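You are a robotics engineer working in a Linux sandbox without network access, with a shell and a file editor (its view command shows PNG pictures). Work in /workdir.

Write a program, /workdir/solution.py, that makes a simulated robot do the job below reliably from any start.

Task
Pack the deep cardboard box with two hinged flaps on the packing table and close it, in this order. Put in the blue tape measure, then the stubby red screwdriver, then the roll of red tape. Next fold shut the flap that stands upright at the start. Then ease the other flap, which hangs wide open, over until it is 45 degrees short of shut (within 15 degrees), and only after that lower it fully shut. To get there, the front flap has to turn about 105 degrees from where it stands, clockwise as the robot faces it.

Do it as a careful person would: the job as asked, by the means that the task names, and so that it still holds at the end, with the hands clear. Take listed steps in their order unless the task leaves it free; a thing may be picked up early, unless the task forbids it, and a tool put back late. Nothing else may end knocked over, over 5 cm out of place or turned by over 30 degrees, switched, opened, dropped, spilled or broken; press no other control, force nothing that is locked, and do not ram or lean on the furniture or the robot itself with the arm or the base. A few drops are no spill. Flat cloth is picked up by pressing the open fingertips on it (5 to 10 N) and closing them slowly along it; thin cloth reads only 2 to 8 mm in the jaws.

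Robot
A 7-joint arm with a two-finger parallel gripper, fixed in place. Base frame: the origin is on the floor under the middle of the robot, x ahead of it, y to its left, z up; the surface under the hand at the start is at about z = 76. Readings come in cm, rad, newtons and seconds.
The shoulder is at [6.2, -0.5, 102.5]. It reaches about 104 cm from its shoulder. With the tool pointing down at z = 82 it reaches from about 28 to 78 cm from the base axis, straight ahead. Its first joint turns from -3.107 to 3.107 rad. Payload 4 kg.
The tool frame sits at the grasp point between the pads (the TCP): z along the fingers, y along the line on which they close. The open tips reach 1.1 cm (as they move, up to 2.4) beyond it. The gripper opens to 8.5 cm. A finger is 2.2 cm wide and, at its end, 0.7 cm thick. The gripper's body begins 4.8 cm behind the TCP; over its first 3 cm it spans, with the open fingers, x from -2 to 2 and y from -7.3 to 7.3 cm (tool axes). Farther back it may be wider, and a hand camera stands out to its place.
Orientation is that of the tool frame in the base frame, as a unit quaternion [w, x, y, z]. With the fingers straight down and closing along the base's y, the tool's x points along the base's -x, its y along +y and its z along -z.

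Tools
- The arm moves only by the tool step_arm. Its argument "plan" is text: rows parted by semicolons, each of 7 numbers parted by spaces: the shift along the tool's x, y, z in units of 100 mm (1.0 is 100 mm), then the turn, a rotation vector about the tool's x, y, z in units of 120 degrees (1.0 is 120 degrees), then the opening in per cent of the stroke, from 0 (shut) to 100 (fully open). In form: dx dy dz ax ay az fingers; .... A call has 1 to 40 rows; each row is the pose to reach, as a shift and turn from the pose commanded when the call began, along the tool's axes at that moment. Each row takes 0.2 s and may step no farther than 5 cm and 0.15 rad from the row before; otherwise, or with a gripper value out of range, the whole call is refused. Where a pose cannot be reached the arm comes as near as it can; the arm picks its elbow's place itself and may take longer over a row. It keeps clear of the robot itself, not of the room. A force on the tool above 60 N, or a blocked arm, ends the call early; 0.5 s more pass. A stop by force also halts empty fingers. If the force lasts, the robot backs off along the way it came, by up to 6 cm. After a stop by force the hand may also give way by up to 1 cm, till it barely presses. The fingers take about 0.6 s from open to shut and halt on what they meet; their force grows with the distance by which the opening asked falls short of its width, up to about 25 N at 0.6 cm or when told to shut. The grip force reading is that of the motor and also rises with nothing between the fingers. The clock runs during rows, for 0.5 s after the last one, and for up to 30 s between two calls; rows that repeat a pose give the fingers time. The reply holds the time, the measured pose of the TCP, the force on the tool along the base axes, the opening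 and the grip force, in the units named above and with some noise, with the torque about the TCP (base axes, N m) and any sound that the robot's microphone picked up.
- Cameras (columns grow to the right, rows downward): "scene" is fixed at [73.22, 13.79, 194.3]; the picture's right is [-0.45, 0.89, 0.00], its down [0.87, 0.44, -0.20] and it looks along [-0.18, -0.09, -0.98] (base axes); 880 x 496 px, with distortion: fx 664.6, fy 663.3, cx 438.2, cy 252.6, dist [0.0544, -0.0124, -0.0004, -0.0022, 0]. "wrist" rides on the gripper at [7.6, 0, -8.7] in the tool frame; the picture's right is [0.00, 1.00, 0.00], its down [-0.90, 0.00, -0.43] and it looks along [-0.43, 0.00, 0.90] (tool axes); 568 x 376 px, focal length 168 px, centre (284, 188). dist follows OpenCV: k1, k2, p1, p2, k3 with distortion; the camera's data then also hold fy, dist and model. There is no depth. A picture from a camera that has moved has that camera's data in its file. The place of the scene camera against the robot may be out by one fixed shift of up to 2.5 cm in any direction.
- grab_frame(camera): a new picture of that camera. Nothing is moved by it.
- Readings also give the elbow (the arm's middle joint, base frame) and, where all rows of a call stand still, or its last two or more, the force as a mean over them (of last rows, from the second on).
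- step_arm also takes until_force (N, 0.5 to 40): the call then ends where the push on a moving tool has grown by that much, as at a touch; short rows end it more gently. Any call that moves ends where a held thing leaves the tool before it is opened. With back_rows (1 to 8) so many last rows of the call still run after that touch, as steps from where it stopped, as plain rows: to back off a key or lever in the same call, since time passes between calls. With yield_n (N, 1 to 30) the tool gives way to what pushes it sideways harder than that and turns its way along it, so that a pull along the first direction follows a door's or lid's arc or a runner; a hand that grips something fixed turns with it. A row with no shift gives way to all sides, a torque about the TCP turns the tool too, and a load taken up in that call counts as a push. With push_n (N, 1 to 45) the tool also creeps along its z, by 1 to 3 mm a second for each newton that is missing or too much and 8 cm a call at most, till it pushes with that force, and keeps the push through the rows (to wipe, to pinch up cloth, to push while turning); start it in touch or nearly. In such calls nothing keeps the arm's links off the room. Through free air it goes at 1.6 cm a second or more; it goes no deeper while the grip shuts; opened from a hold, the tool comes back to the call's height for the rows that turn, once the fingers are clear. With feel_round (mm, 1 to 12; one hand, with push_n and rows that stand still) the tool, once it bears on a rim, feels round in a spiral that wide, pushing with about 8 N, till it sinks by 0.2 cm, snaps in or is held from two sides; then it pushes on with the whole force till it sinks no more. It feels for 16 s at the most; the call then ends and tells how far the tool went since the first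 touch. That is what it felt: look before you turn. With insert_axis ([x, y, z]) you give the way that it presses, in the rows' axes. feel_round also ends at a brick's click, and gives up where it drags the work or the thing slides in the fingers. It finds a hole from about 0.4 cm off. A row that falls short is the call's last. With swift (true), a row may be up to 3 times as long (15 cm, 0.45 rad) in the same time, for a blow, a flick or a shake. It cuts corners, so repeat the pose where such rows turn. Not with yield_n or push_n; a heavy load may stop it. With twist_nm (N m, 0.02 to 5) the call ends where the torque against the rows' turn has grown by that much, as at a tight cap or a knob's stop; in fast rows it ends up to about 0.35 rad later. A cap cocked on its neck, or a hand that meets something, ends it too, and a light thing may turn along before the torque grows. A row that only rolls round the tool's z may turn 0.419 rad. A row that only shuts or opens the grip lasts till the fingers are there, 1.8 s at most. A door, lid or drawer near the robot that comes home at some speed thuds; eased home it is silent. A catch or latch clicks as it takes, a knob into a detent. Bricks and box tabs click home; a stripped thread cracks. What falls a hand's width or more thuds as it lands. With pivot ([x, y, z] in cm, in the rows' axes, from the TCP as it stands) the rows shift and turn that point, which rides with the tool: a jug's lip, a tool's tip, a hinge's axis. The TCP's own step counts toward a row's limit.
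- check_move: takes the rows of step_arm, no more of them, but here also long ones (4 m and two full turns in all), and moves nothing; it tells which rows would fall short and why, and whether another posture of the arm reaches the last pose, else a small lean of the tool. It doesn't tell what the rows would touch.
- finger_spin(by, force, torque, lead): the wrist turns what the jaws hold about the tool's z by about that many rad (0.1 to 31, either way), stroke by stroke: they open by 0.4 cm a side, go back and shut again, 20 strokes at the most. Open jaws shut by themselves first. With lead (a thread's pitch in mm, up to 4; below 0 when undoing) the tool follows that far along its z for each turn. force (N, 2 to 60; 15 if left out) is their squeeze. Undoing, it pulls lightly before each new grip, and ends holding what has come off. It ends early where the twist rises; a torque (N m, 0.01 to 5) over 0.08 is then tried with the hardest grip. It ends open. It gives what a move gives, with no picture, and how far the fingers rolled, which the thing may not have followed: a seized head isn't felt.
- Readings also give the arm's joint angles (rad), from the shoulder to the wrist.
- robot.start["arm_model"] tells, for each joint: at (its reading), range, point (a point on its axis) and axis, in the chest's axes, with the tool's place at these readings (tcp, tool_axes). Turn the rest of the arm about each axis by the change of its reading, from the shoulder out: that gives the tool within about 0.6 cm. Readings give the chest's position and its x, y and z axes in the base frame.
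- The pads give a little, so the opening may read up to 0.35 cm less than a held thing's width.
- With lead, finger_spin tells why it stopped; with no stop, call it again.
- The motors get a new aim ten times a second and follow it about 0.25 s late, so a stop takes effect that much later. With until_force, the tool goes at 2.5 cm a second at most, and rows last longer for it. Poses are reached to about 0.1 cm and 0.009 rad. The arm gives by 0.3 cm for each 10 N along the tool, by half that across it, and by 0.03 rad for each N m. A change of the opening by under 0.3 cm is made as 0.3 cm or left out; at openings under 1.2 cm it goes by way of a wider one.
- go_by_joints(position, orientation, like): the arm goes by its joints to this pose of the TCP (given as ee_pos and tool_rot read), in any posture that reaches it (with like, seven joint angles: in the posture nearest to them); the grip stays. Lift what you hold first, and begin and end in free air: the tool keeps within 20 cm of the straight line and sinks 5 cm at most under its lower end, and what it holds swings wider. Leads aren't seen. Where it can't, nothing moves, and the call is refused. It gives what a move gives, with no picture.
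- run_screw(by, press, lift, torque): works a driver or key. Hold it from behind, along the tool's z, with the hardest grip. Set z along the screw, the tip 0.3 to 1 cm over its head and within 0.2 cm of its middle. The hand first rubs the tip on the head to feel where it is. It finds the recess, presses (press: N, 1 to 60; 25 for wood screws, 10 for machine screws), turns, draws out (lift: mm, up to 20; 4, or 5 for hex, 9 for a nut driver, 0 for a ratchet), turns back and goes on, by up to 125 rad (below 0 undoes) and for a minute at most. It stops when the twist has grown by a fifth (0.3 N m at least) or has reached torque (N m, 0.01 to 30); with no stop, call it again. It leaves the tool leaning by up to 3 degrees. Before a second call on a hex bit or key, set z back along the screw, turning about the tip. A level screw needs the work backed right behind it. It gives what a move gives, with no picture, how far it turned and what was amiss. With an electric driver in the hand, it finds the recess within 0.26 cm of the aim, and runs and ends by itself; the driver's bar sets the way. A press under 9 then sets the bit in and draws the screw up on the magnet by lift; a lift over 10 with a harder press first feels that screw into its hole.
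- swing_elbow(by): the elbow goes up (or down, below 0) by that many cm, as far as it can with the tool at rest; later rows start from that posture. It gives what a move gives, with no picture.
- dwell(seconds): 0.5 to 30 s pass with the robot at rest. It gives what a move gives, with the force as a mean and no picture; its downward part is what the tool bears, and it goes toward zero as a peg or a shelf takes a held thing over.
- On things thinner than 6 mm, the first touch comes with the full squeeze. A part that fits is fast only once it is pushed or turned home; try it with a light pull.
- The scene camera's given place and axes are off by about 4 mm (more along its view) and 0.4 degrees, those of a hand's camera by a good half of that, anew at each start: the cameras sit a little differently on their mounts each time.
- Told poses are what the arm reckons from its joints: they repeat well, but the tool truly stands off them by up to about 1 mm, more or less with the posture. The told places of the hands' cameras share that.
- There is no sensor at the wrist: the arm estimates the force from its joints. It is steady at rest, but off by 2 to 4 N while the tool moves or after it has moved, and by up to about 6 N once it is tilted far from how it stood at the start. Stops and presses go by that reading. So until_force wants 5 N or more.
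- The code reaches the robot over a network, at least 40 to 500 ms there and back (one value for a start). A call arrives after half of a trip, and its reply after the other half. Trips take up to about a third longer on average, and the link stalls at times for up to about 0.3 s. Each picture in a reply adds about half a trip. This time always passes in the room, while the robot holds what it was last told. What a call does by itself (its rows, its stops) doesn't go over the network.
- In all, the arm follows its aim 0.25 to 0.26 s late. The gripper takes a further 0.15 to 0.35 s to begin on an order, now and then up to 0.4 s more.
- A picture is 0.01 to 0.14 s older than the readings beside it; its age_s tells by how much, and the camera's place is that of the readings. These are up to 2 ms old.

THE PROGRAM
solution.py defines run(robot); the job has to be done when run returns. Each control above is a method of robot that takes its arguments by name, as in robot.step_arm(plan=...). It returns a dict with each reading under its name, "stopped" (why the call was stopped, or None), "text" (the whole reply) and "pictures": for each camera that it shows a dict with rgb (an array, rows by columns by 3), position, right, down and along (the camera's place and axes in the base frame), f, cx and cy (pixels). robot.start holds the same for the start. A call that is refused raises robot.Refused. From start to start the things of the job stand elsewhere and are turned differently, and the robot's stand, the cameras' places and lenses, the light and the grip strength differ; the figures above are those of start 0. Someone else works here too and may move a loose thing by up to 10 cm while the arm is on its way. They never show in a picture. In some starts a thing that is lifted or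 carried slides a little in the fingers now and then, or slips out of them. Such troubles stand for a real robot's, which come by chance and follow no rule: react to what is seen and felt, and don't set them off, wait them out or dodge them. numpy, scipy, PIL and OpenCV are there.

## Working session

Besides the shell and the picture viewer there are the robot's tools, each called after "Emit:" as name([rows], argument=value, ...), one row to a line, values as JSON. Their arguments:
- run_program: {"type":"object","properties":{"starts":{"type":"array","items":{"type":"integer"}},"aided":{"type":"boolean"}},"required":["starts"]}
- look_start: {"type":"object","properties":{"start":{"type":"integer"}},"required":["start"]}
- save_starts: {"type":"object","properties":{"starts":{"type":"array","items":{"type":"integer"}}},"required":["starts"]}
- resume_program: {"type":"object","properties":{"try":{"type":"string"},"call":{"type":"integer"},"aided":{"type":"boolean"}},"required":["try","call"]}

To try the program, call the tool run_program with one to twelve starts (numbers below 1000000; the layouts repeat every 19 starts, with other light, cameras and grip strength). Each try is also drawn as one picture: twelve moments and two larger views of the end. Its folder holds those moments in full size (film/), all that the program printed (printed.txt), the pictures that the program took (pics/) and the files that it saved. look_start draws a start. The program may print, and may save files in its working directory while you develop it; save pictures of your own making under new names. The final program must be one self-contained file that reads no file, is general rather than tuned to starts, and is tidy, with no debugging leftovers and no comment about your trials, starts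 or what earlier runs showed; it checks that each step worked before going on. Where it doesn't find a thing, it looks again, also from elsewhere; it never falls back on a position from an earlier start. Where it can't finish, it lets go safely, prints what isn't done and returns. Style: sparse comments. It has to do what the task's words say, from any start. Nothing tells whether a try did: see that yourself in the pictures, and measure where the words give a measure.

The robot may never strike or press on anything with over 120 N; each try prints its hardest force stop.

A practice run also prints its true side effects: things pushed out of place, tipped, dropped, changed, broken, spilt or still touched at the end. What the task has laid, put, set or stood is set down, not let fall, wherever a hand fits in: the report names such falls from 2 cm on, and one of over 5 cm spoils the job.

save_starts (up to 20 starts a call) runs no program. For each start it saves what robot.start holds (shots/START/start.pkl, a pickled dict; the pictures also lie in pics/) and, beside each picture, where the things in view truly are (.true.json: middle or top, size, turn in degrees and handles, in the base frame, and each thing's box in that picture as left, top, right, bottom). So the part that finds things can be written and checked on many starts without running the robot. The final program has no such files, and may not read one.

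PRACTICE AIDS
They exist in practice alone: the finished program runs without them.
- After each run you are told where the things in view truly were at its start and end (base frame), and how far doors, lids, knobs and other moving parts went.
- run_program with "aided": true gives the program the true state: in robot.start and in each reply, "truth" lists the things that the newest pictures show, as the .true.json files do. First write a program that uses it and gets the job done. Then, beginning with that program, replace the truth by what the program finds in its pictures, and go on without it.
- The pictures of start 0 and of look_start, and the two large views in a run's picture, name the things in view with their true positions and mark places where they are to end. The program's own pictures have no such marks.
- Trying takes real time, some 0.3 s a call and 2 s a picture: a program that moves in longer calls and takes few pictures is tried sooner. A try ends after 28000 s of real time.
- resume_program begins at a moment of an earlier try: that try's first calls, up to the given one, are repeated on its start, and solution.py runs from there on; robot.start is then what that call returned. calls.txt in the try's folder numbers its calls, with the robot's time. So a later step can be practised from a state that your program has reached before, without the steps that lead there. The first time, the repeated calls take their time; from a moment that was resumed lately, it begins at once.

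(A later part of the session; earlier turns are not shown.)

View /tmp/m_scene_0.png

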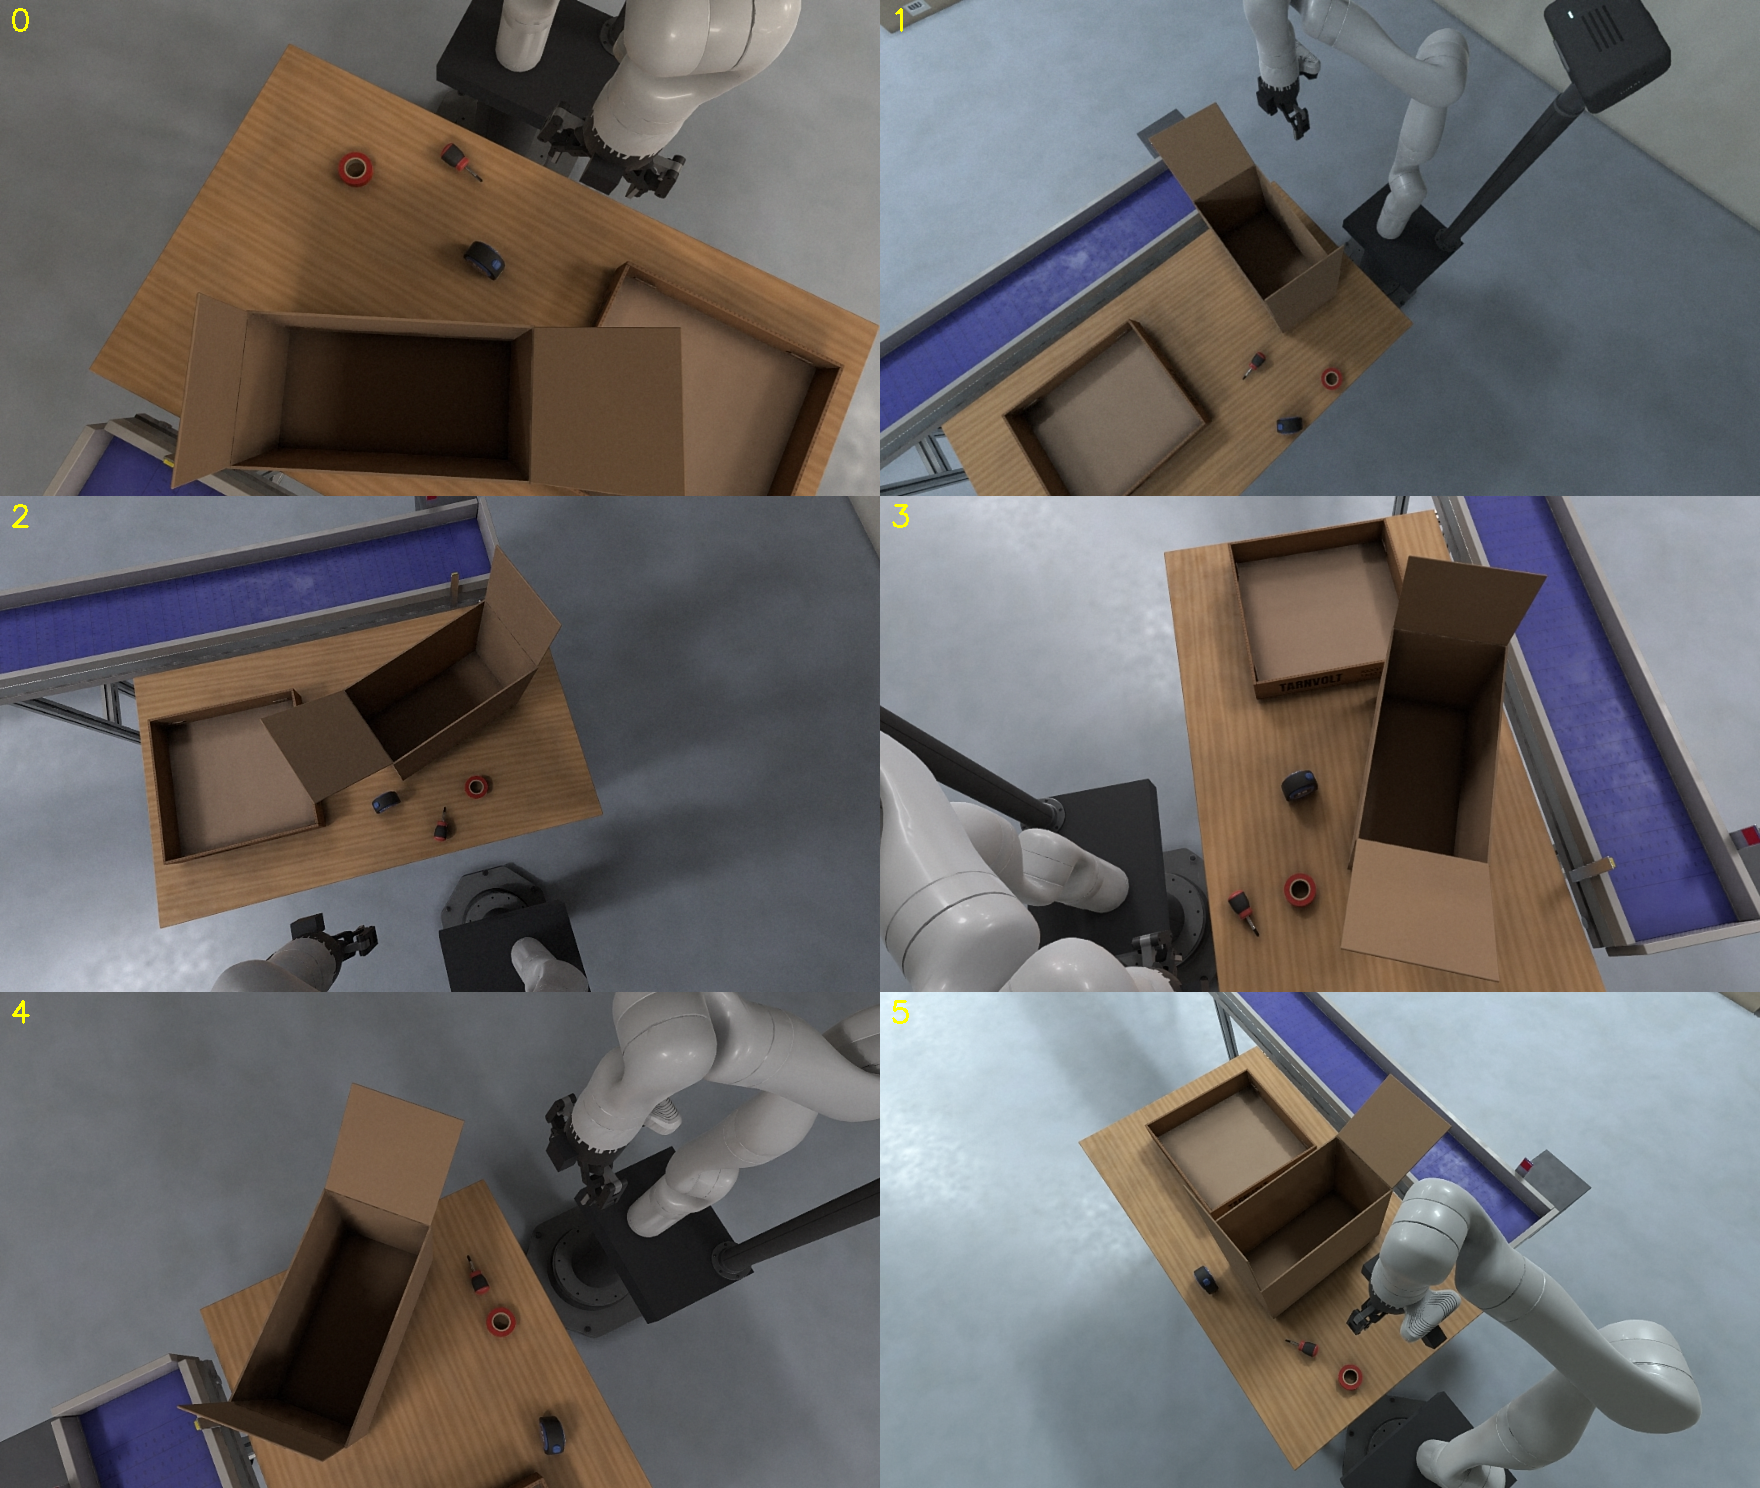

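View /tmp/m_scene_6.png

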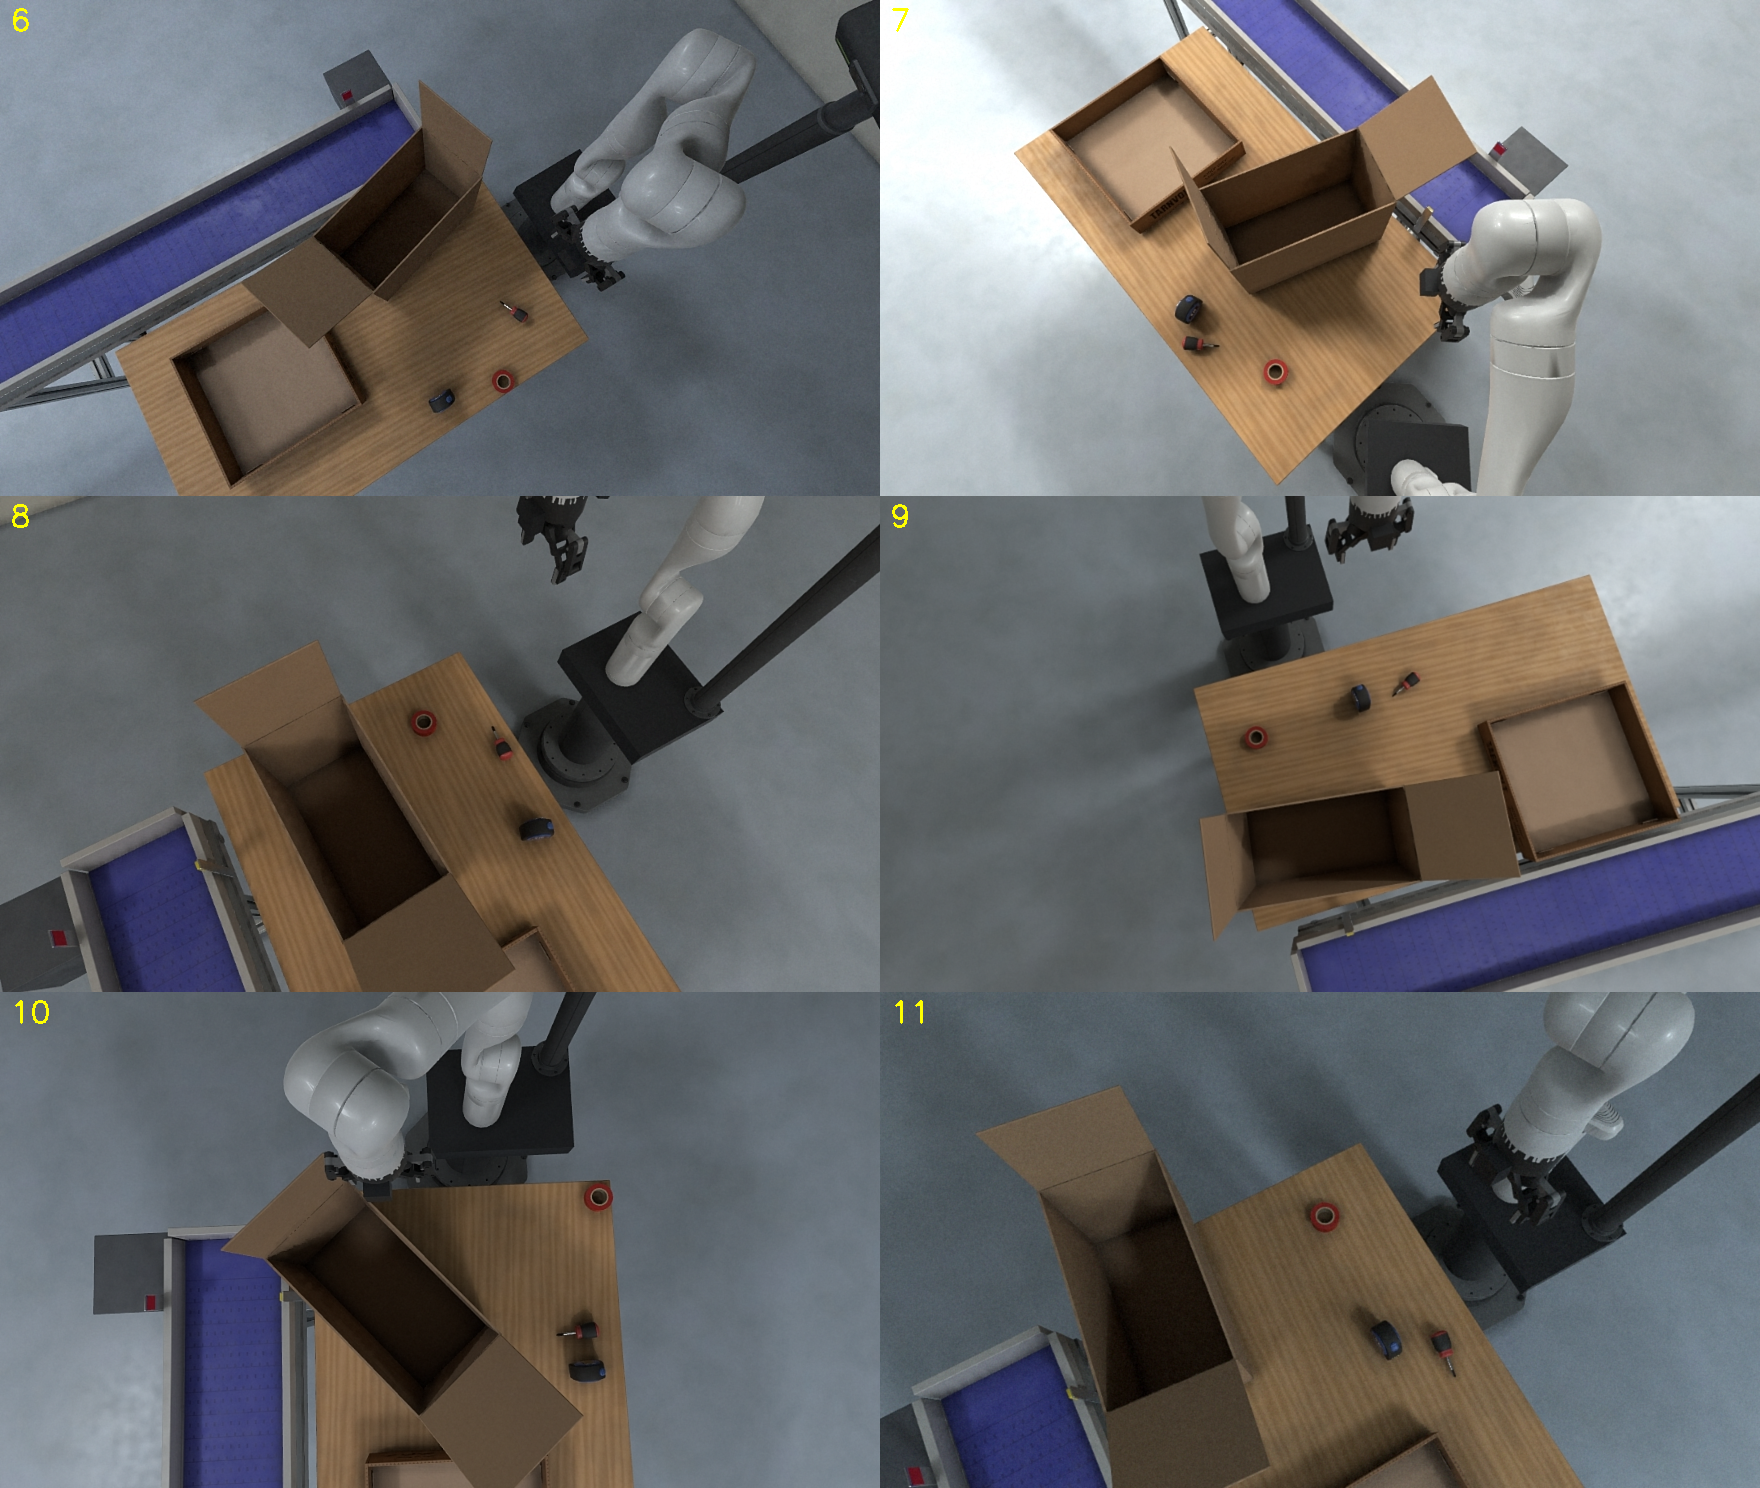

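View /tmp/m_scene_12.png

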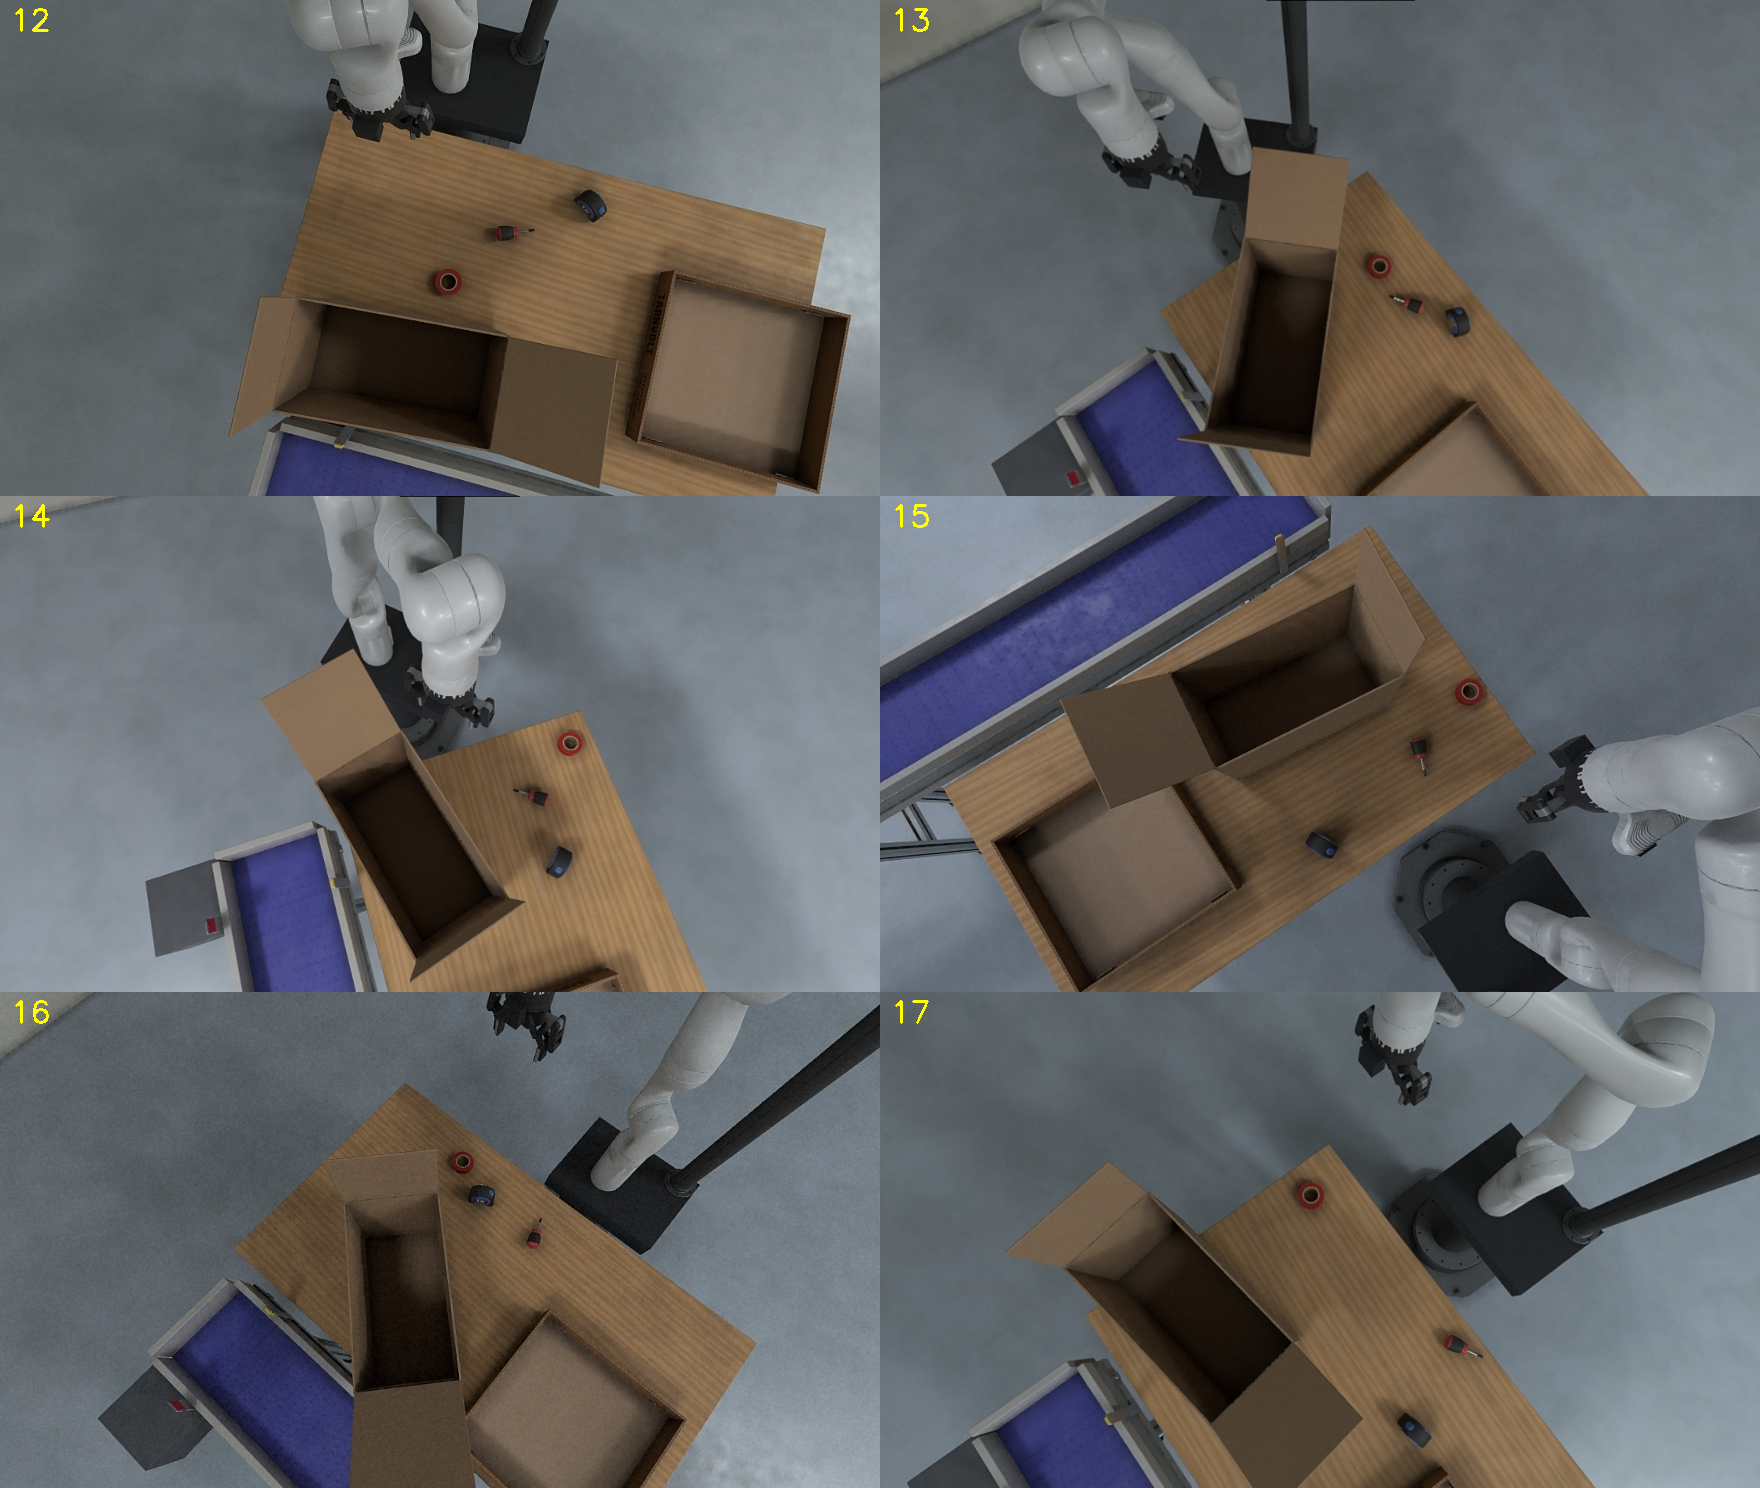

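```bash
cd /workdir; python3 -c "
import json,pickle,numpy as np
for i in range(19):
    s=pickle.load(open(f'shots/{i}/start.pkl','rb'))
    T={}
    for c in ('wrist','scene'):
        for t in json.load(open(f'shots/{i}/pics/000_{c}.true.json'))['things']: T[t['name']]=t
    p=s['pictures']['scene']
    print('==',i,s['ee_pos'],s['tool_rot'],s['chest position'],'cam',p['position'],p['along'],p['f'])
    for n,t in T.items():
        if 'moves' in t: print('   ',n[:10],t['centre'],t['axis'],t['pivot'],t['now'])
        else: print('   ',n[:10],t['centre'],t['size'],t['yaw'],t['tilt'])
"
```

```text
== 0 [42.09, 20.28, 123.83] [0.0, 0.001, 1.0, 0.0] [-0.01, 0.01, 102.49] cam [ 73.22  13.79 194.3 ] [-0.1776 -0.0902 -0.98  ] 664.6
    tape measu [47.8, 12.8, 79.3] [7.2, 3.2, 6.7] 79.0 1
    open cardb [75.5, 9.6, 89.5] [20.9, 40.0, 27.0] -156.0 0
    stubby scr [33.1, 1.2, 77.6] [9.5, 3.6, 3.3] 77.0 0
    insulating [43.0, -16.1, 76.9] [6.2, 6.2, 1.9] -177.0 0
    back flap [83.6, -8.5, 112.6] [0.91, 0.41, 0.0] [83.6, -8.5, 103.1] 90.0
    front flap [64.0, 35.4, 107.9] [-0.91, -0.41, 0.0] [67.5, 27.7, 103.1] 150.3
== 1 [27.44, -25.72, 123.83] [0.0, -0.001, 1.0, 0.0] [0.01, -0.0, 102.47] cam [ 61.65  21.54 196.44] [-0.2243 -0.2537 -0.9409] 378.6
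    tape measu [73.2, 24.8, 79.3] [7.2, 3.2, 6.7] -36.0 1
    open cardb [45.9, -15.3, 89.5] [20.9, 40.0, 27.0] -5.0 0
    stubby scr [71.2, 5.4, 77.6] [9.5, 3.6, 3.3] 11.0 0
    insulating [55.9, 23.8, 76.9] [6.2, 6.2, 1.9] -93.0 0
    back flap [47.8, 4.4, 112.6] [-1.0, 0.09, 0.0] [47.8, 4.4, 103.1] 90.0
    front flap [43.2, -43.4, 107.9] [1.0, -0.09, 0.0] [44.0, -35.0, 103.1] 150.3
== 2 [29.63, 35.21, 123.93] [0.001, 0.001, 1.0, 0.002] [-0.01, 0.01, 102.49] cam [ 41.28  14.89 193.38] [ 0.2014 -0.0496 -0.9783] 422.8
    tape measu [53.2, 27.3, 79.3] [7.2, 3.2, 6.7] 104.0 1
    open cardb [75.1, 6.7, 89.5] [20.9, 40.0, 27.0] -159.0 0
    stubby scr [44.1, 13.8, 77.6] [9.5, 3.6, 3.3] -23.0 0
    insulating [51.5, 2.3, 76.9] [6.2, 6.2, 1.9] -179.0 0
    back flap [82.2, -11.8, 112.6] [0.93, 0.36, 0.0] [82.2, -11.8, 103.1] 90.0
    front flap [65.0, 33.0, 107.9] [-0.93, -0.36, 0.0] [68.0, 25.2, 103.1] 150.3
== 3 [28.96, -24.1, 123.84] [0.001, 0.0, 1.0, -0.001] [-0.01, -0.0, 102.48] cam [ 44.67 -22.35 190.14] [ 0.0733  0.3609 -0.9297] 567.1
    tape measu [47.8, 12.1, 79.3] [7.2, 3.2, 6.7] 12.0 1
    open cardb [71.3, 8.3, 89.5] [20.9, 40.0, 27.0] -22.0 0
    stubby scr [33.0, -10.9, 77.6] [9.5, 3.6, 3.3] -68.0 0
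    insulating [44.0, -8.5, 76.9] [6.2, 6.2, 1.9] 131.0 0
    back flap [78.8, 26.6, 112.6] [-0.93, 0.38, 0.0] [78.8, 26.6, 103.1] 90.0
    front flap [60.6, -17.8, 107.9] [0.93, -0.38, 0.0] [63.8, -10.0, 103.1] 150.3
== 4 [37.2, -5.02, 126.87] [0.003, -0.001, 1.0, 0.003] [-0.01, -0.0, 102.49] cam [ 66.82  14.49 198.33] [-0.109  -0.2234 -0.9686] 559.4
    tape measu [50.0, 31.6, 79.3] [7.2, 3.2, 6.7] 71.0 1
    open cardb [77.0, -6.4, 89.5] [20.9, 40.0, 27.0] -46.0 0
    stubby scr [48.4, -5.2, 77.6] [9.5, 3.6, 3.3] -94.0 0
    insulating [48.3, 6.7, 76.9] [6.2, 6.2, 1.9] -35.0 0
    back flap [91.3, 7.3, 112.6] [-0.69, 0.72, 0.0] [91.3, 7.3, 103.1] 90.0
    front flap [56.6, -25.9, 107.9] [0.69, -0.72, 0.0] [62.7, -20.1, 103.1] 150.3
== 5 [37.62, -1.73, 123.87] [0.002, 0.001, 1.0, 0.0] [0.0, 0.02, 102.48] cam [ 30.9   16.04 192.96] [ 0.301  -0.23   -0.9255] 425.2
    tape measu [78.7, 20.8, 79.3] [7.2, 3.2, 6.7] 178.0 1
    open cardb [70.0, -7.4, 89.5] [20.9, 40.0, 27.0] 3.0 0
    stubby scr [47.8, 10.3, 77.6] [9.5, 3.6, 3.3] 33.0 0
    insulating [33.7, 4.8, 76.9] [6.2, 6.2, 1.9] -143.0 0
    back flap [69.0, 12.3, 112.6] [-1.0, -0.05, 0.0] [69.0, 12.3, 103.1] 90.0
    front flap [71.4, -35.6, 107.9] [1.0, 0.05, 0.0] [71.0, -27.2, 103.1] 150.3
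== 6 [34.86, 14.04, 127.98] [0.002, 0.0, 1.0, 0.001] [0.01, 0.0, 102.48] cam [ 62.46  11.17 196.26] [-0.0971 -0.1598 -0.9824] 392.9
    tape measu [71.6, 30.4, 79.3] [7.2, 3.2, 6.7] 177.0 1
    open cardb [54.8, -18.0, 89.5] [20.9, 40.0, 27.0] 106.0 0
    stubby scr [40.0, 19.9, 77.6] [9.5, 3.6, 3.3] -66.0 0
    insulating [53.8, 35.4, 76.9] [6.2, 6.2, 1.9] 64.0 0
    back flap [35.8, -23.6, 112.6] [0.28, -0.96, 0.0] [35.8, -23.6, 103.1] 90.0
    front flap [81.9, -10.1, 107.9] [-0.28, 0.96, 0.0] [73.8, -12.4, 103.1] 150.3
== 7 [10.44, -36.14, 123.84] [0.0, 0.0, 1.0, 0.0] [0.02, 0.01, 102.47] cam [ 27.93 -23.61 192.22] [ 0.0153 -0.2779 -0.9605] 432.5
    tape measu [64.9, -38.2, 79.3] [7.2, 3.2, 6.7] -115.0 1
    open cardb [36.6, -61.7, 89.5] [20.9, 40.0, 27.0] -63.0 0
    stubby scr [60.7, -29.3, 77.6] [9.5, 3.6, 3.3] 179.0 0
    insulating [40.7, -23.5, 76.9] [6.2, 6.2, 1.9] 33.0 0
    back flap [54.3, -52.7, 112.6] [-0.45, 0.89, 0.0] [54.3, -52.7, 103.1] 90.0
    front flap [11.4, -74.4, 107.9] [0.45, -0.89, 0.0] [19.0, -70.6, 103.1] 150.3
== 8 [36.56, -8.94, 123.8] [0.0, 0.001, 1.0, 0.0] [-0.0, -0.01, 102.5] cam [ 77.98  34.79 188.48] [-0.1658 -0.3056 -0.9376] 494.4
    tape measu [49.5, 25.0, 79.3] [7.2, 3.2, 6.7] 159.0 1
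    open cardb [84.1, 6.9, 89.5] [20.9, 40.0, 27.0] -177.0 0
    stubby scr [45.5, 2.5, 77.6] [9.5, 3.6, 3.3] -98.0 0
    insulating [59.2, -10.8, 76.9] [6.2, 6.2, 1.9] 104.0 0
    back flap [85.2, -12.9, 112.6] [1.0, 0.06, 0.0] [85.2, -12.9, 103.1] 90.0
    front flap [82.5, 35.0, 107.9] [-1.0, -0.06, 0.0] [83.0, 26.7, 103.1] 150.3
== 9 [30.8, 21.69, 123.83] [0.001, -0.001, 1.0, 0.0] [-0.01, -0.0, 102.48] cam [ 71.47   2.68 196.18] [-0.1157  0.0346 -0.9927] 432.3
    tape measu [47.7, 20.1, 79.3] [7.2, 3.2, 6.7] -177.0 1
    open cardb [81.6, -1.4, 89.5] [20.9, 40.0, 27.0] 173.0 0
    stubby scr [47.6, 33.5, 77.6] [9.5, 3.6, 3.3] -66.0 0
    insulating [50.1, -11.2, 76.9] [6.2, 6.2, 1.9] -24.0 0
    back flap [79.1, -21.1, 112.6] [0.99, -0.13, 0.0] [79.1, -21.1, 103.1] 90.0
    front flap [85.2, 26.6, 107.9] [-0.99, 0.13, 0.0] [84.1, 18.2, 103.1] 150.3
== 10 [32.4, -19.16, 123.84] [0.0, 0.0, 1.0, 0.0] [-0.0, -0.01, 102.48] cam [ 49.05 -10.4  198.26] [-0.0894  0.0037 -0.996 ] 532.4
    tape measu [68.2, 20.0, 79.3] [7.2, 3.2, 6.7] 95.0 1
    open cardb [49.8, -22.4, 89.5] [20.9, 40.0, 27.0] 132.0 0
    stubby scr [59.9, 18.7, 77.6] [9.5, 3.6, 3.3] -82.0 0
    insulating [29.3, 25.6, 76.9] [6.2, 6.2, 1.9] 179.0 0
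    back flap [35.2, -35.8, 112.6] [0.67, -0.74, 0.0] [35.2, -35.8, 103.1] 90.0
    front flap [70.6, -3.4, 107.9] [-0.67, 0.74, 0.0] [64.4, -9.1, 103.1] 150.3
== 11 [35.79, 11.58, 126.14] [-0.001, 0.0, 1.0, 0.0] [0.0, -0.01, 102.48] cam [ 71.66  27.24 195.31] [-0.1553 -0.2859 -0.9456] 592.3
    tape measu [49.6, 17.0, 79.3] [7.2, 3.2, 6.7] 90.0 1
    open cardb [84.6, -10.0, 89.5] [20.9, 40.0, 27.0] 174.0 0
    stubby scr [40.4, 25.0, 77.6] [9.5, 3.6, 3.3] 81.0 0
    insulating [47.3, -12.3, 76.9] [6.2, 6.2, 1.9] -17.0 0
    back flap [82.7, -29.7, 112.6] [1.0, -0.1, 0.0] [82.7, -29.7, 103.1] 90.0
    front flap [87.3, 18.1, 107.9] [-1.0, 0.1, 0.0] [86.5, 9.7, 103.1] 150.3
== 12 [37.54, -3.07, 123.82] [0.001, 0.001, 1.0, 0.0] [0.02, -0.01, 102.47] cam [ 61.18  13.01 199.04] [-0.0916 -0.0241 -0.9955] 525.2
    tape measu [30.1, 40.2, 79.3] [7.2, 3.2, 6.7] 53.0 1
    open cardb [75.7, 6.5, 89.5] [20.9, 40.0, 27.0] -176.0 0
    stubby scr [40.4, 24.8, 77.6] [9.5, 3.6, 3.3] 112.0 0
    insulating [55.9, 12.5, 76.9] [6.2, 6.2, 1.9] 149.0 0
    back flap [77.2, -13.3, 112.6] [1.0, 0.08, 0.0] [77.2, -13.3, 103.1] 90.0
    front flap [73.5, 34.6, 107.9] [-1.0, -0.08, 0.0] [74.2, 26.2, 103.1] 150.3
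== 13 [37.64, 0.95, 123.83] [0.001, 0.0, 1.0, 0.0] [0.01, -0.01, 102.49] cam [ 68.96  32.05 197.8 ] [-0.2962 -0.0432 -0.9542] 469.2
    tape measu [45.5, 66.0, 79.3] [7.2, 3.2, 6.7] -158.0 1
    open cardb [58.6, 22.8, 89.5] [20.9, 40.0, 27.0] -90.0 0
    stubby scr [42.1, 52.7, 77.6] [9.5, 3.6, 3.3] -104.0 0
    insulating [33.3, 44.8, 76.9] [6.2, 6.2, 1.9] 44.0 0
    back flap [78.4, 23.0, 112.6] [-0.01, 1.0, 0.0] [78.4, 23.0, 103.1] 90.0
    front flap [30.4, 22.6, 107.9] [0.01, -1.0, 0.0] [38.8, 22.7, 103.1] 150.3
== 14 [30.36, 34.5, 123.83] [0.001, -0.001, 1.0, 0.0] [0.01, -0.0, 102.48] cam [ 56.51  44.62 194.2 ] [-0.2475 -0.1256 -0.9607] 462.5
    tape measu [38.0, 69.3, 79.3] [7.2, 3.2, 6.7] -2.0 1
    open cardb [50.8, 36.2, 89.5] [20.9, 40.0, 27.0] -31.0 0
    stubby scr [25.6, 56.7, 77.6] [9.5, 3.6, 3.3] -82.0 0
    insulating [8.0, 60.4, 76.9] [6.2, 6.2, 1.9] -91.0 0
    back flap [60.9, 53.2, 112.6] [-0.86, 0.51, 0.0] [60.9, 53.2, 103.1] 90.0
    front flap [36.3, 12.0, 107.9] [0.86, -0.51, 0.0] [40.6, 19.2, 103.1] 150.3
== 15 [37.49, -3.0, 126.1] [0.001, 0.0, 1.0, 0.0] [0.0, -0.02, 102.49] cam [ 49.88  25.63 195.68] [ 0.1153 -0.0774 -0.9903] 510.2
    tape measu [46.3, 29.4, 79.3] [7.2, 3.2, 6.7] -154.0 1
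    open cardb [77.7, 16.5, 89.5] [20.9, 40.0, 27.0] 173.0 0
    stubby scr [50.4, -1.5, 77.6] [9.5, 3.6, 3.3] 160.0 0
    insulating [56.9, -20.1, 76.9] [6.2, 6.2, 1.9] 41.0 0
    back flap [75.4, -3.2, 112.6] [0.99, -0.12, 0.0] [75.4, -3.2, 103.1] 90.0
    front flap [81.0, 44.5, 107.9] [-0.99, 0.12, 0.0] [80.0, 36.2, 103.1] 150.3
== 16 [24.83, -28.27, 123.85] [0.0, 0.0, 1.0, 0.0] [-0.01, -0.01, 102.48] cam [ 7.8120e+01 -8.0000e-02  1.9215e+02] [-0.2183 -0.1841 -0.9584] 439.8
    tape measu [35.9, -22.8, 79.3] [7.2, 3.2, 6.7] 119.0 1
    open cardb [71.7, -18.5, 89.5] [20.9, 40.0, 27.0] 137.0 0
    stubby scr [34.0, -5.0, 77.6] [9.5, 3.6, 3.3] -160.0 0
    insulating [30.8, -33.9, 76.9] [6.2, 6.2, 1.9] 88.0 0
    back flap [58.2, -33.0, 112.6] [0.73, -0.68, 0.0] [58.2, -33.0, 103.1] 90.0
    front flap [90.9, 2.1, 107.9] [-0.73, 0.68, 0.0] [85.2, -4.0, 103.1] 150.3
== 17 [27.68, -25.42, 123.86] [0.0, 0.001, 1.0, -0.002] [-0.01, 0.0, 102.47] cam [ 59.41   1.95 203.89] [-0.0857 -0.115  -0.9897] 549.5
    tape measu [55.7, 29.9, 79.3] [7.2, 3.2, 6.7] -80.0 1
    open cardb [77.7, -19.1, 89.5] [20.9, 40.0, 27.0] -172.0 0
    stubby scr [35.5, 22.9, 77.6] [9.5, 3.6, 3.3] 120.0 0
    insulating [42.4, -26.7, 76.9] [6.2, 6.2, 1.9] 62.0 0
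    back flap [80.6, -38.7, 112.6] [0.99, 0.14, 0.0] [80.6, -38.7, 103.1] 90.0
    front flap [73.6, 8.8, 107.9] [-0.99, -0.14, 0.0] [74.8, 0.5, 103.1] 150.3
== 18 [33.09, -17.9, 123.86] [0.0, 0.0, 1.0, -0.001] [0.0, 0.01, 102.48] cam [ 81.45  25.16 186.59] [-0.274  -0.2486 -0.9291] 438.5
    tape measu [45.2, 25.0, 79.3] [7.2, 3.2, 6.7] -73.0 1
    open cardb [74.1, 5.7, 89.5] [20.9, 40.0, 27.0] 171.0 0
    stubby scr [48.0, 1.6, 77.6] [9.5, 3.6, 3.3] 99.0 0
    insulating [46.3, -17.3, 76.9] [6.2, 6.2, 1.9] 120.0 0
    back flap [70.8, -13.8, 112.6] [0.99, -0.17, 0.0] [70.8, -13.8, 103.1] 90.0
    front flap [78.8, 33.5, 107.9] [-0.99, 0.17, 0.0] [77.4, 25.2, 103.1] 150.3
```

```bash
cd /workdir; python3 -c "
import json,pickle,numpy as np,cv2
from scipy.spatial.transform import Rotation as R
np.set_printoptions(precision=3,suppress=True,linewidth=200)
ims=[]
for i in range(19):
    s=pickle.load(open(f'shots/{i}/start.pkl','rb'))
    p=s['pictures']['wrist']; q=s['tool_rot']; M=R.from_quat([*q[1:],q[0]]).as_matrix()
    print(i,M.T@(p['position']-np.array(s['ee_pos'])),M.T@p['along'],M.T@p['right'],p['f'],p['cx'],p['cy'],p['rgb'].shape,p.get('dist'),s['joint angles'],list(s['pictures']))
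    im=cv2.resize(p['rgb'][:,:,::-1],(426,282)); cv2.putText(im,str(i),(10,30),0,1,(0,255,255),2); ims.append(im)
ims.append(cv2.resize(cv2.imread('shots/18/pics/000_scene.png'),(426,282)))
cv2.imwrite('/tmp/w.png',np.vstack([np.hstack(ims[r:r+4]) for r in range(0,20,4)]))
"
```

```text
0 [ 7.55   0.015 -8.77 ] [-0.429  0.002  0.903] [ 0.002  1.    -0.001] 167.7 284.0 188.0 (376, 568, 3) None [0.377, 0.309, -0.229, 0.871, 0.075, 1.967, 2.573] ['scene', 'wrist']
1 [ 7.53  -0.005 -8.77 ] [-0.43  -0.001  0.903] [-0.001  1.     0.   ] 167.7 284.0 188.0 (376, 568, 3) None [-0.478, 0.086, 0.466, 1.155, -0.04, 1.909, -2.21] ['scene', 'wrist']
2 [ 7.563 -0.02  -8.725] [-0.43  -0.001  0.903] [0.    1.    0.001] 167.7 284.0 188.0 (376, 568, 3) None [1.011, 0.323, 0.059, 0.838, -0.021, 1.977, 2.178] ['scene', 'wrist']
3 [ 7.573  0.023 -8.755] [-0.429  0.     0.903] [-0.  1. -0.] 167.7 284.0 188.0 (376, 568, 3) None [-0.513, 0.079, 0.346, 1.161, -0.028, 1.906, -2.293] ['scene', 'wrist']
4 [ 7.558 -0.002 -8.756] [-0.43  -0.     0.903] [-0.  1. -0.] 167.7 284.0 188.0 (376, 568, 3) None [0.833, 0.098, 1.189, 1.086, -0.108, 2.014, -2.833] ['scene', 'wrist']
5 [ 7.535  0.035 -8.79 ] [-0.429  0.001  0.903] [-0.001  1.    -0.001] 167.7 284.0 188.0 (376, 568, 3) None [1.916, -0.41, 1.283, 1.218, 0.436, 2.005, 2.677] ['scene', 'wrist']
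6 [ 7.585  0.008 -8.78 ] [-0.43  -0.001  0.903] [-0.     1.     0.002] 167.7 284.0 188.0 (376, 568, 3) None [0.421, 0.099, -0.035, 0.99, 0.003, 2.051, 2.688] ['scene', 'wrist']
7 [ 7.54 -0.01 -8.75] [-0.43   0.001  0.903] [0.002 1.    0.   ] 167.7 284.0 188.0 (376, 568, 3) None [-1.265, 0.161, 0.246, 1.063, -0.042, 1.923, -1.646] ['scene', 'wrist']
8 [ 7.59  -0.025 -8.77 ] [-0.43  -0.001  0.903] [0.    1.    0.002] 167.7 284.0 188.0 (376, 568, 3) None [0.175, 0.042, 0.499, 1.201, -0.021, 1.904, -2.824] ['scene', 'wrist']
9 [ 7.573 -0.005 -8.755] [-0.43   0.001  0.903] [-0.001  1.    -0.001] 167.7 284.0 188.0 (376, 568, 3) None [0.721, 0.075, 0.007, 1.159, 0.0, 1.904, 2.429] ['scene', 'wrist']
10 [ 7.61  0.02 -8.73] [-0.43   0.     0.903] [-0.001  1.    -0.   ] 167.7 284.0 188.0 (376, 568, 3) None [-0.194, 0.063, 0.49, 1.18, -0.031, 1.906, -2.47] ['scene', 'wrist']
11 [ 7.558  0.    -8.755] [-0.431  0.     0.902] [0.001 1.    0.   ] 167.7 284.0 188.0 (376, 568, 3) None [0.014, 0.094, -0.417, 1.068, 0.042, 1.988, 2.728] ['scene', 'wrist']
12 [ 7.583  0.025 -8.785] [-0.43   0.001  0.903] [-0.001  1.    -0.002] 167.7 284.0 188.0 (376, 568, 3) None [1.874, -0.41, 1.285, 1.22, 0.436, 2.004, 2.721] ['scene', 'wrist']
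13 [ 7.562 -0.04  -8.785] [-0.431 -0.     0.902] [-0.  1.  0.] 167.7 284.0 188.0 (376, 568, 3) None [1.984, -0.394, 1.302, 1.22, 0.419, 1.995, 2.618] ['scene', 'wrist']
14 [ 7.542  0.025 -8.775] [-0.429  0.     0.903] [-0.002  1.    -0.001] 167.7 284.0 188.0 (376, 568, 3) None [1.007, 0.319, 0.094, 0.846, -0.031, 1.976, 2.215] ['scene', 'wrist']
15 [ 7.582 -0.01  -8.775] [-0.43  -0.001  0.903] [-0.001  1.     0.001] 167.7 284.0 188.0 (376, 568, 3) None [0.956, 0.091, 1.232, 1.121, -0.093, 1.988, -2.906] ['scene', 'wrist']
16 [ 7.58 -0.02 -8.75] [-0.431 -0.001  0.902] [-0.001  1.     0.001] 167.7 284.0 188.0 (376, 568, 3) None [-0.679, 0.098, 0.365, 1.14, -0.037, 1.909, -2.112] ['scene', 'wrist']
17 [ 7.58 -0.   -8.77] [-0.43   0.001  0.903] [ 0.     1.    -0.001] 167.7 284.0 188.0 (376, 568, 3) None [-0.492, 0.082, 0.433, 1.157, -0.035, 1.906, -2.231] ['scene', 'wrist']
18 [ 7.58  -0.018 -8.76 ] [-0.43   0.001  0.903] [ 0.  1. -0.] 167.7 284.0 188.0 (376, 568, 3) None [0.028, 0.059, 0.686, 1.189, -0.04, 1.906, -2.498] ['scene', 'wrist']
```

View /tmp/w.png

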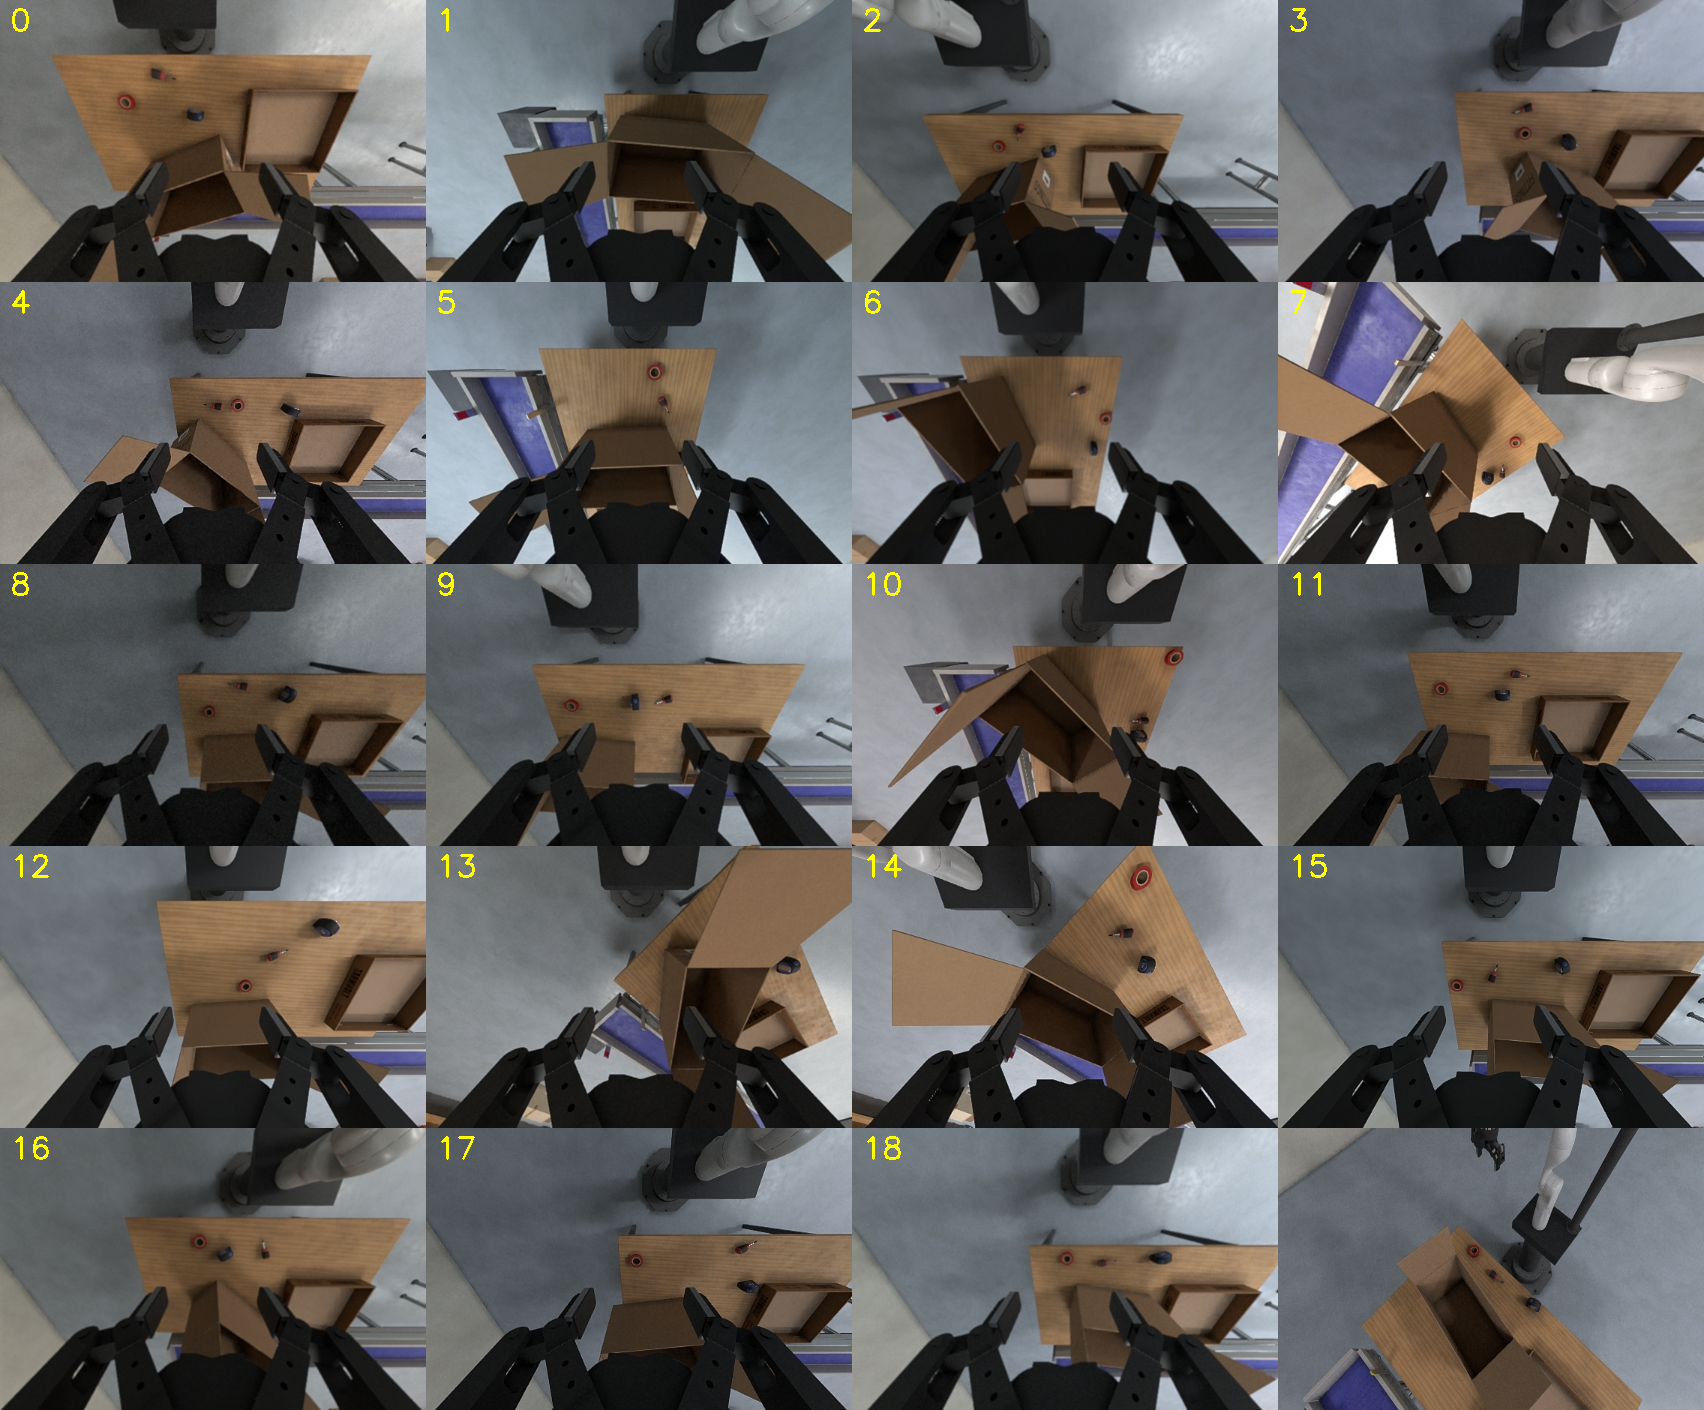

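```bash
mkdir -p /workdir/dev; cd /workdir/dev; cat > util.py <<'EOF'
import json,pickle,numpy as np,cv2
from scipy.spatial.transform import Rotation as R
np.set_printoptions(precision=3,suppress=True,linewidth=200)
def load(i):
    s=pickle.load(open(f'/workdir/shots/{i}/start.pkl','rb'))
    T={}
    for c in ('wrist','scene'):
        for t in json.load(open(f'/workdir/shots/{i}/pics/000_{c}.true.json'))['things']: T[t['name']]=t
    return s,T
def proj(p,X):
    X=np.atleast_2d(X)-p['position']
    z=X@p['along']; x=X@p['right']/z; y=X@p['down']/z
    d=p.get('dist')
    if d is not None:
        r2=x*x+y*y; k=1+d[0]*r2+d[1]*r2**2+d[4]*r2**3
        x,y=x*k+2*d[2]*x*y+d[3]*(r2+2*x*x), y*k+d[2]*(r2+2*y*y)+2*d[3]*x*y
    return np.c_[p['f']*x+p['cx'],p.get('fy',p['f'])*y+p['cy']]
def qmat(q): return R.from_quat([*q[1:],q[0]]).as_matrix()
EOF
cat > a1.py <<'EOF'
from util import *
ims=[]
for i in (0,4,5,7,12,13,15,17,2):
    s,T=load(i); p=s['pictures']['scene']; M=qmat(s['tool_rot']); t=np.array(s['ee_pos'])
    c=proj(p,t+M@[0,0,-14])[0]; h=75*p['f']/450; K=560/(2*h)
    A=np.array([[K,0,-K*(c[0]-h)],[0,K,-K*(c[1]-h)]])
    im=cv2.warpAffine(p['rgb'][:,:,::-1].copy(),A,(560,560),flags=cv2.INTER_CUBIC)
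    im=np.clip(255*(im/255.)**0.7,0,255).astype(np.uint8)
    def P(x): return tuple(int(v) for v in A@np.r_[proj(p,t+M@np.array(x,float))[0],1])
    cv2.line(im,P([0,0,0]),P([0,0,-31]),(255,0,0),1)
    cv2.line(im,P([0,0,-14.2]),P([7,0,-14.2]),(0,0,255),1)
    cv2.line(im,P([0,0,-14.2]),P([0,7,-14.2]),(0,255,0),1)
    cv2.circle(im,P([7.6,0,-8.7]),4,(0,255,255),1)
    cv2.putText(im,str(i),(10,30),0,1,(0,255,255),2)
    ims.append(im)
cv2.imwrite('/tmp/a.png',np.vstack([np.hstack(ims[r:r+3]) for r in range(0,9,3)]))
EOF
python3 a1.py
```

```text
(no output)
```

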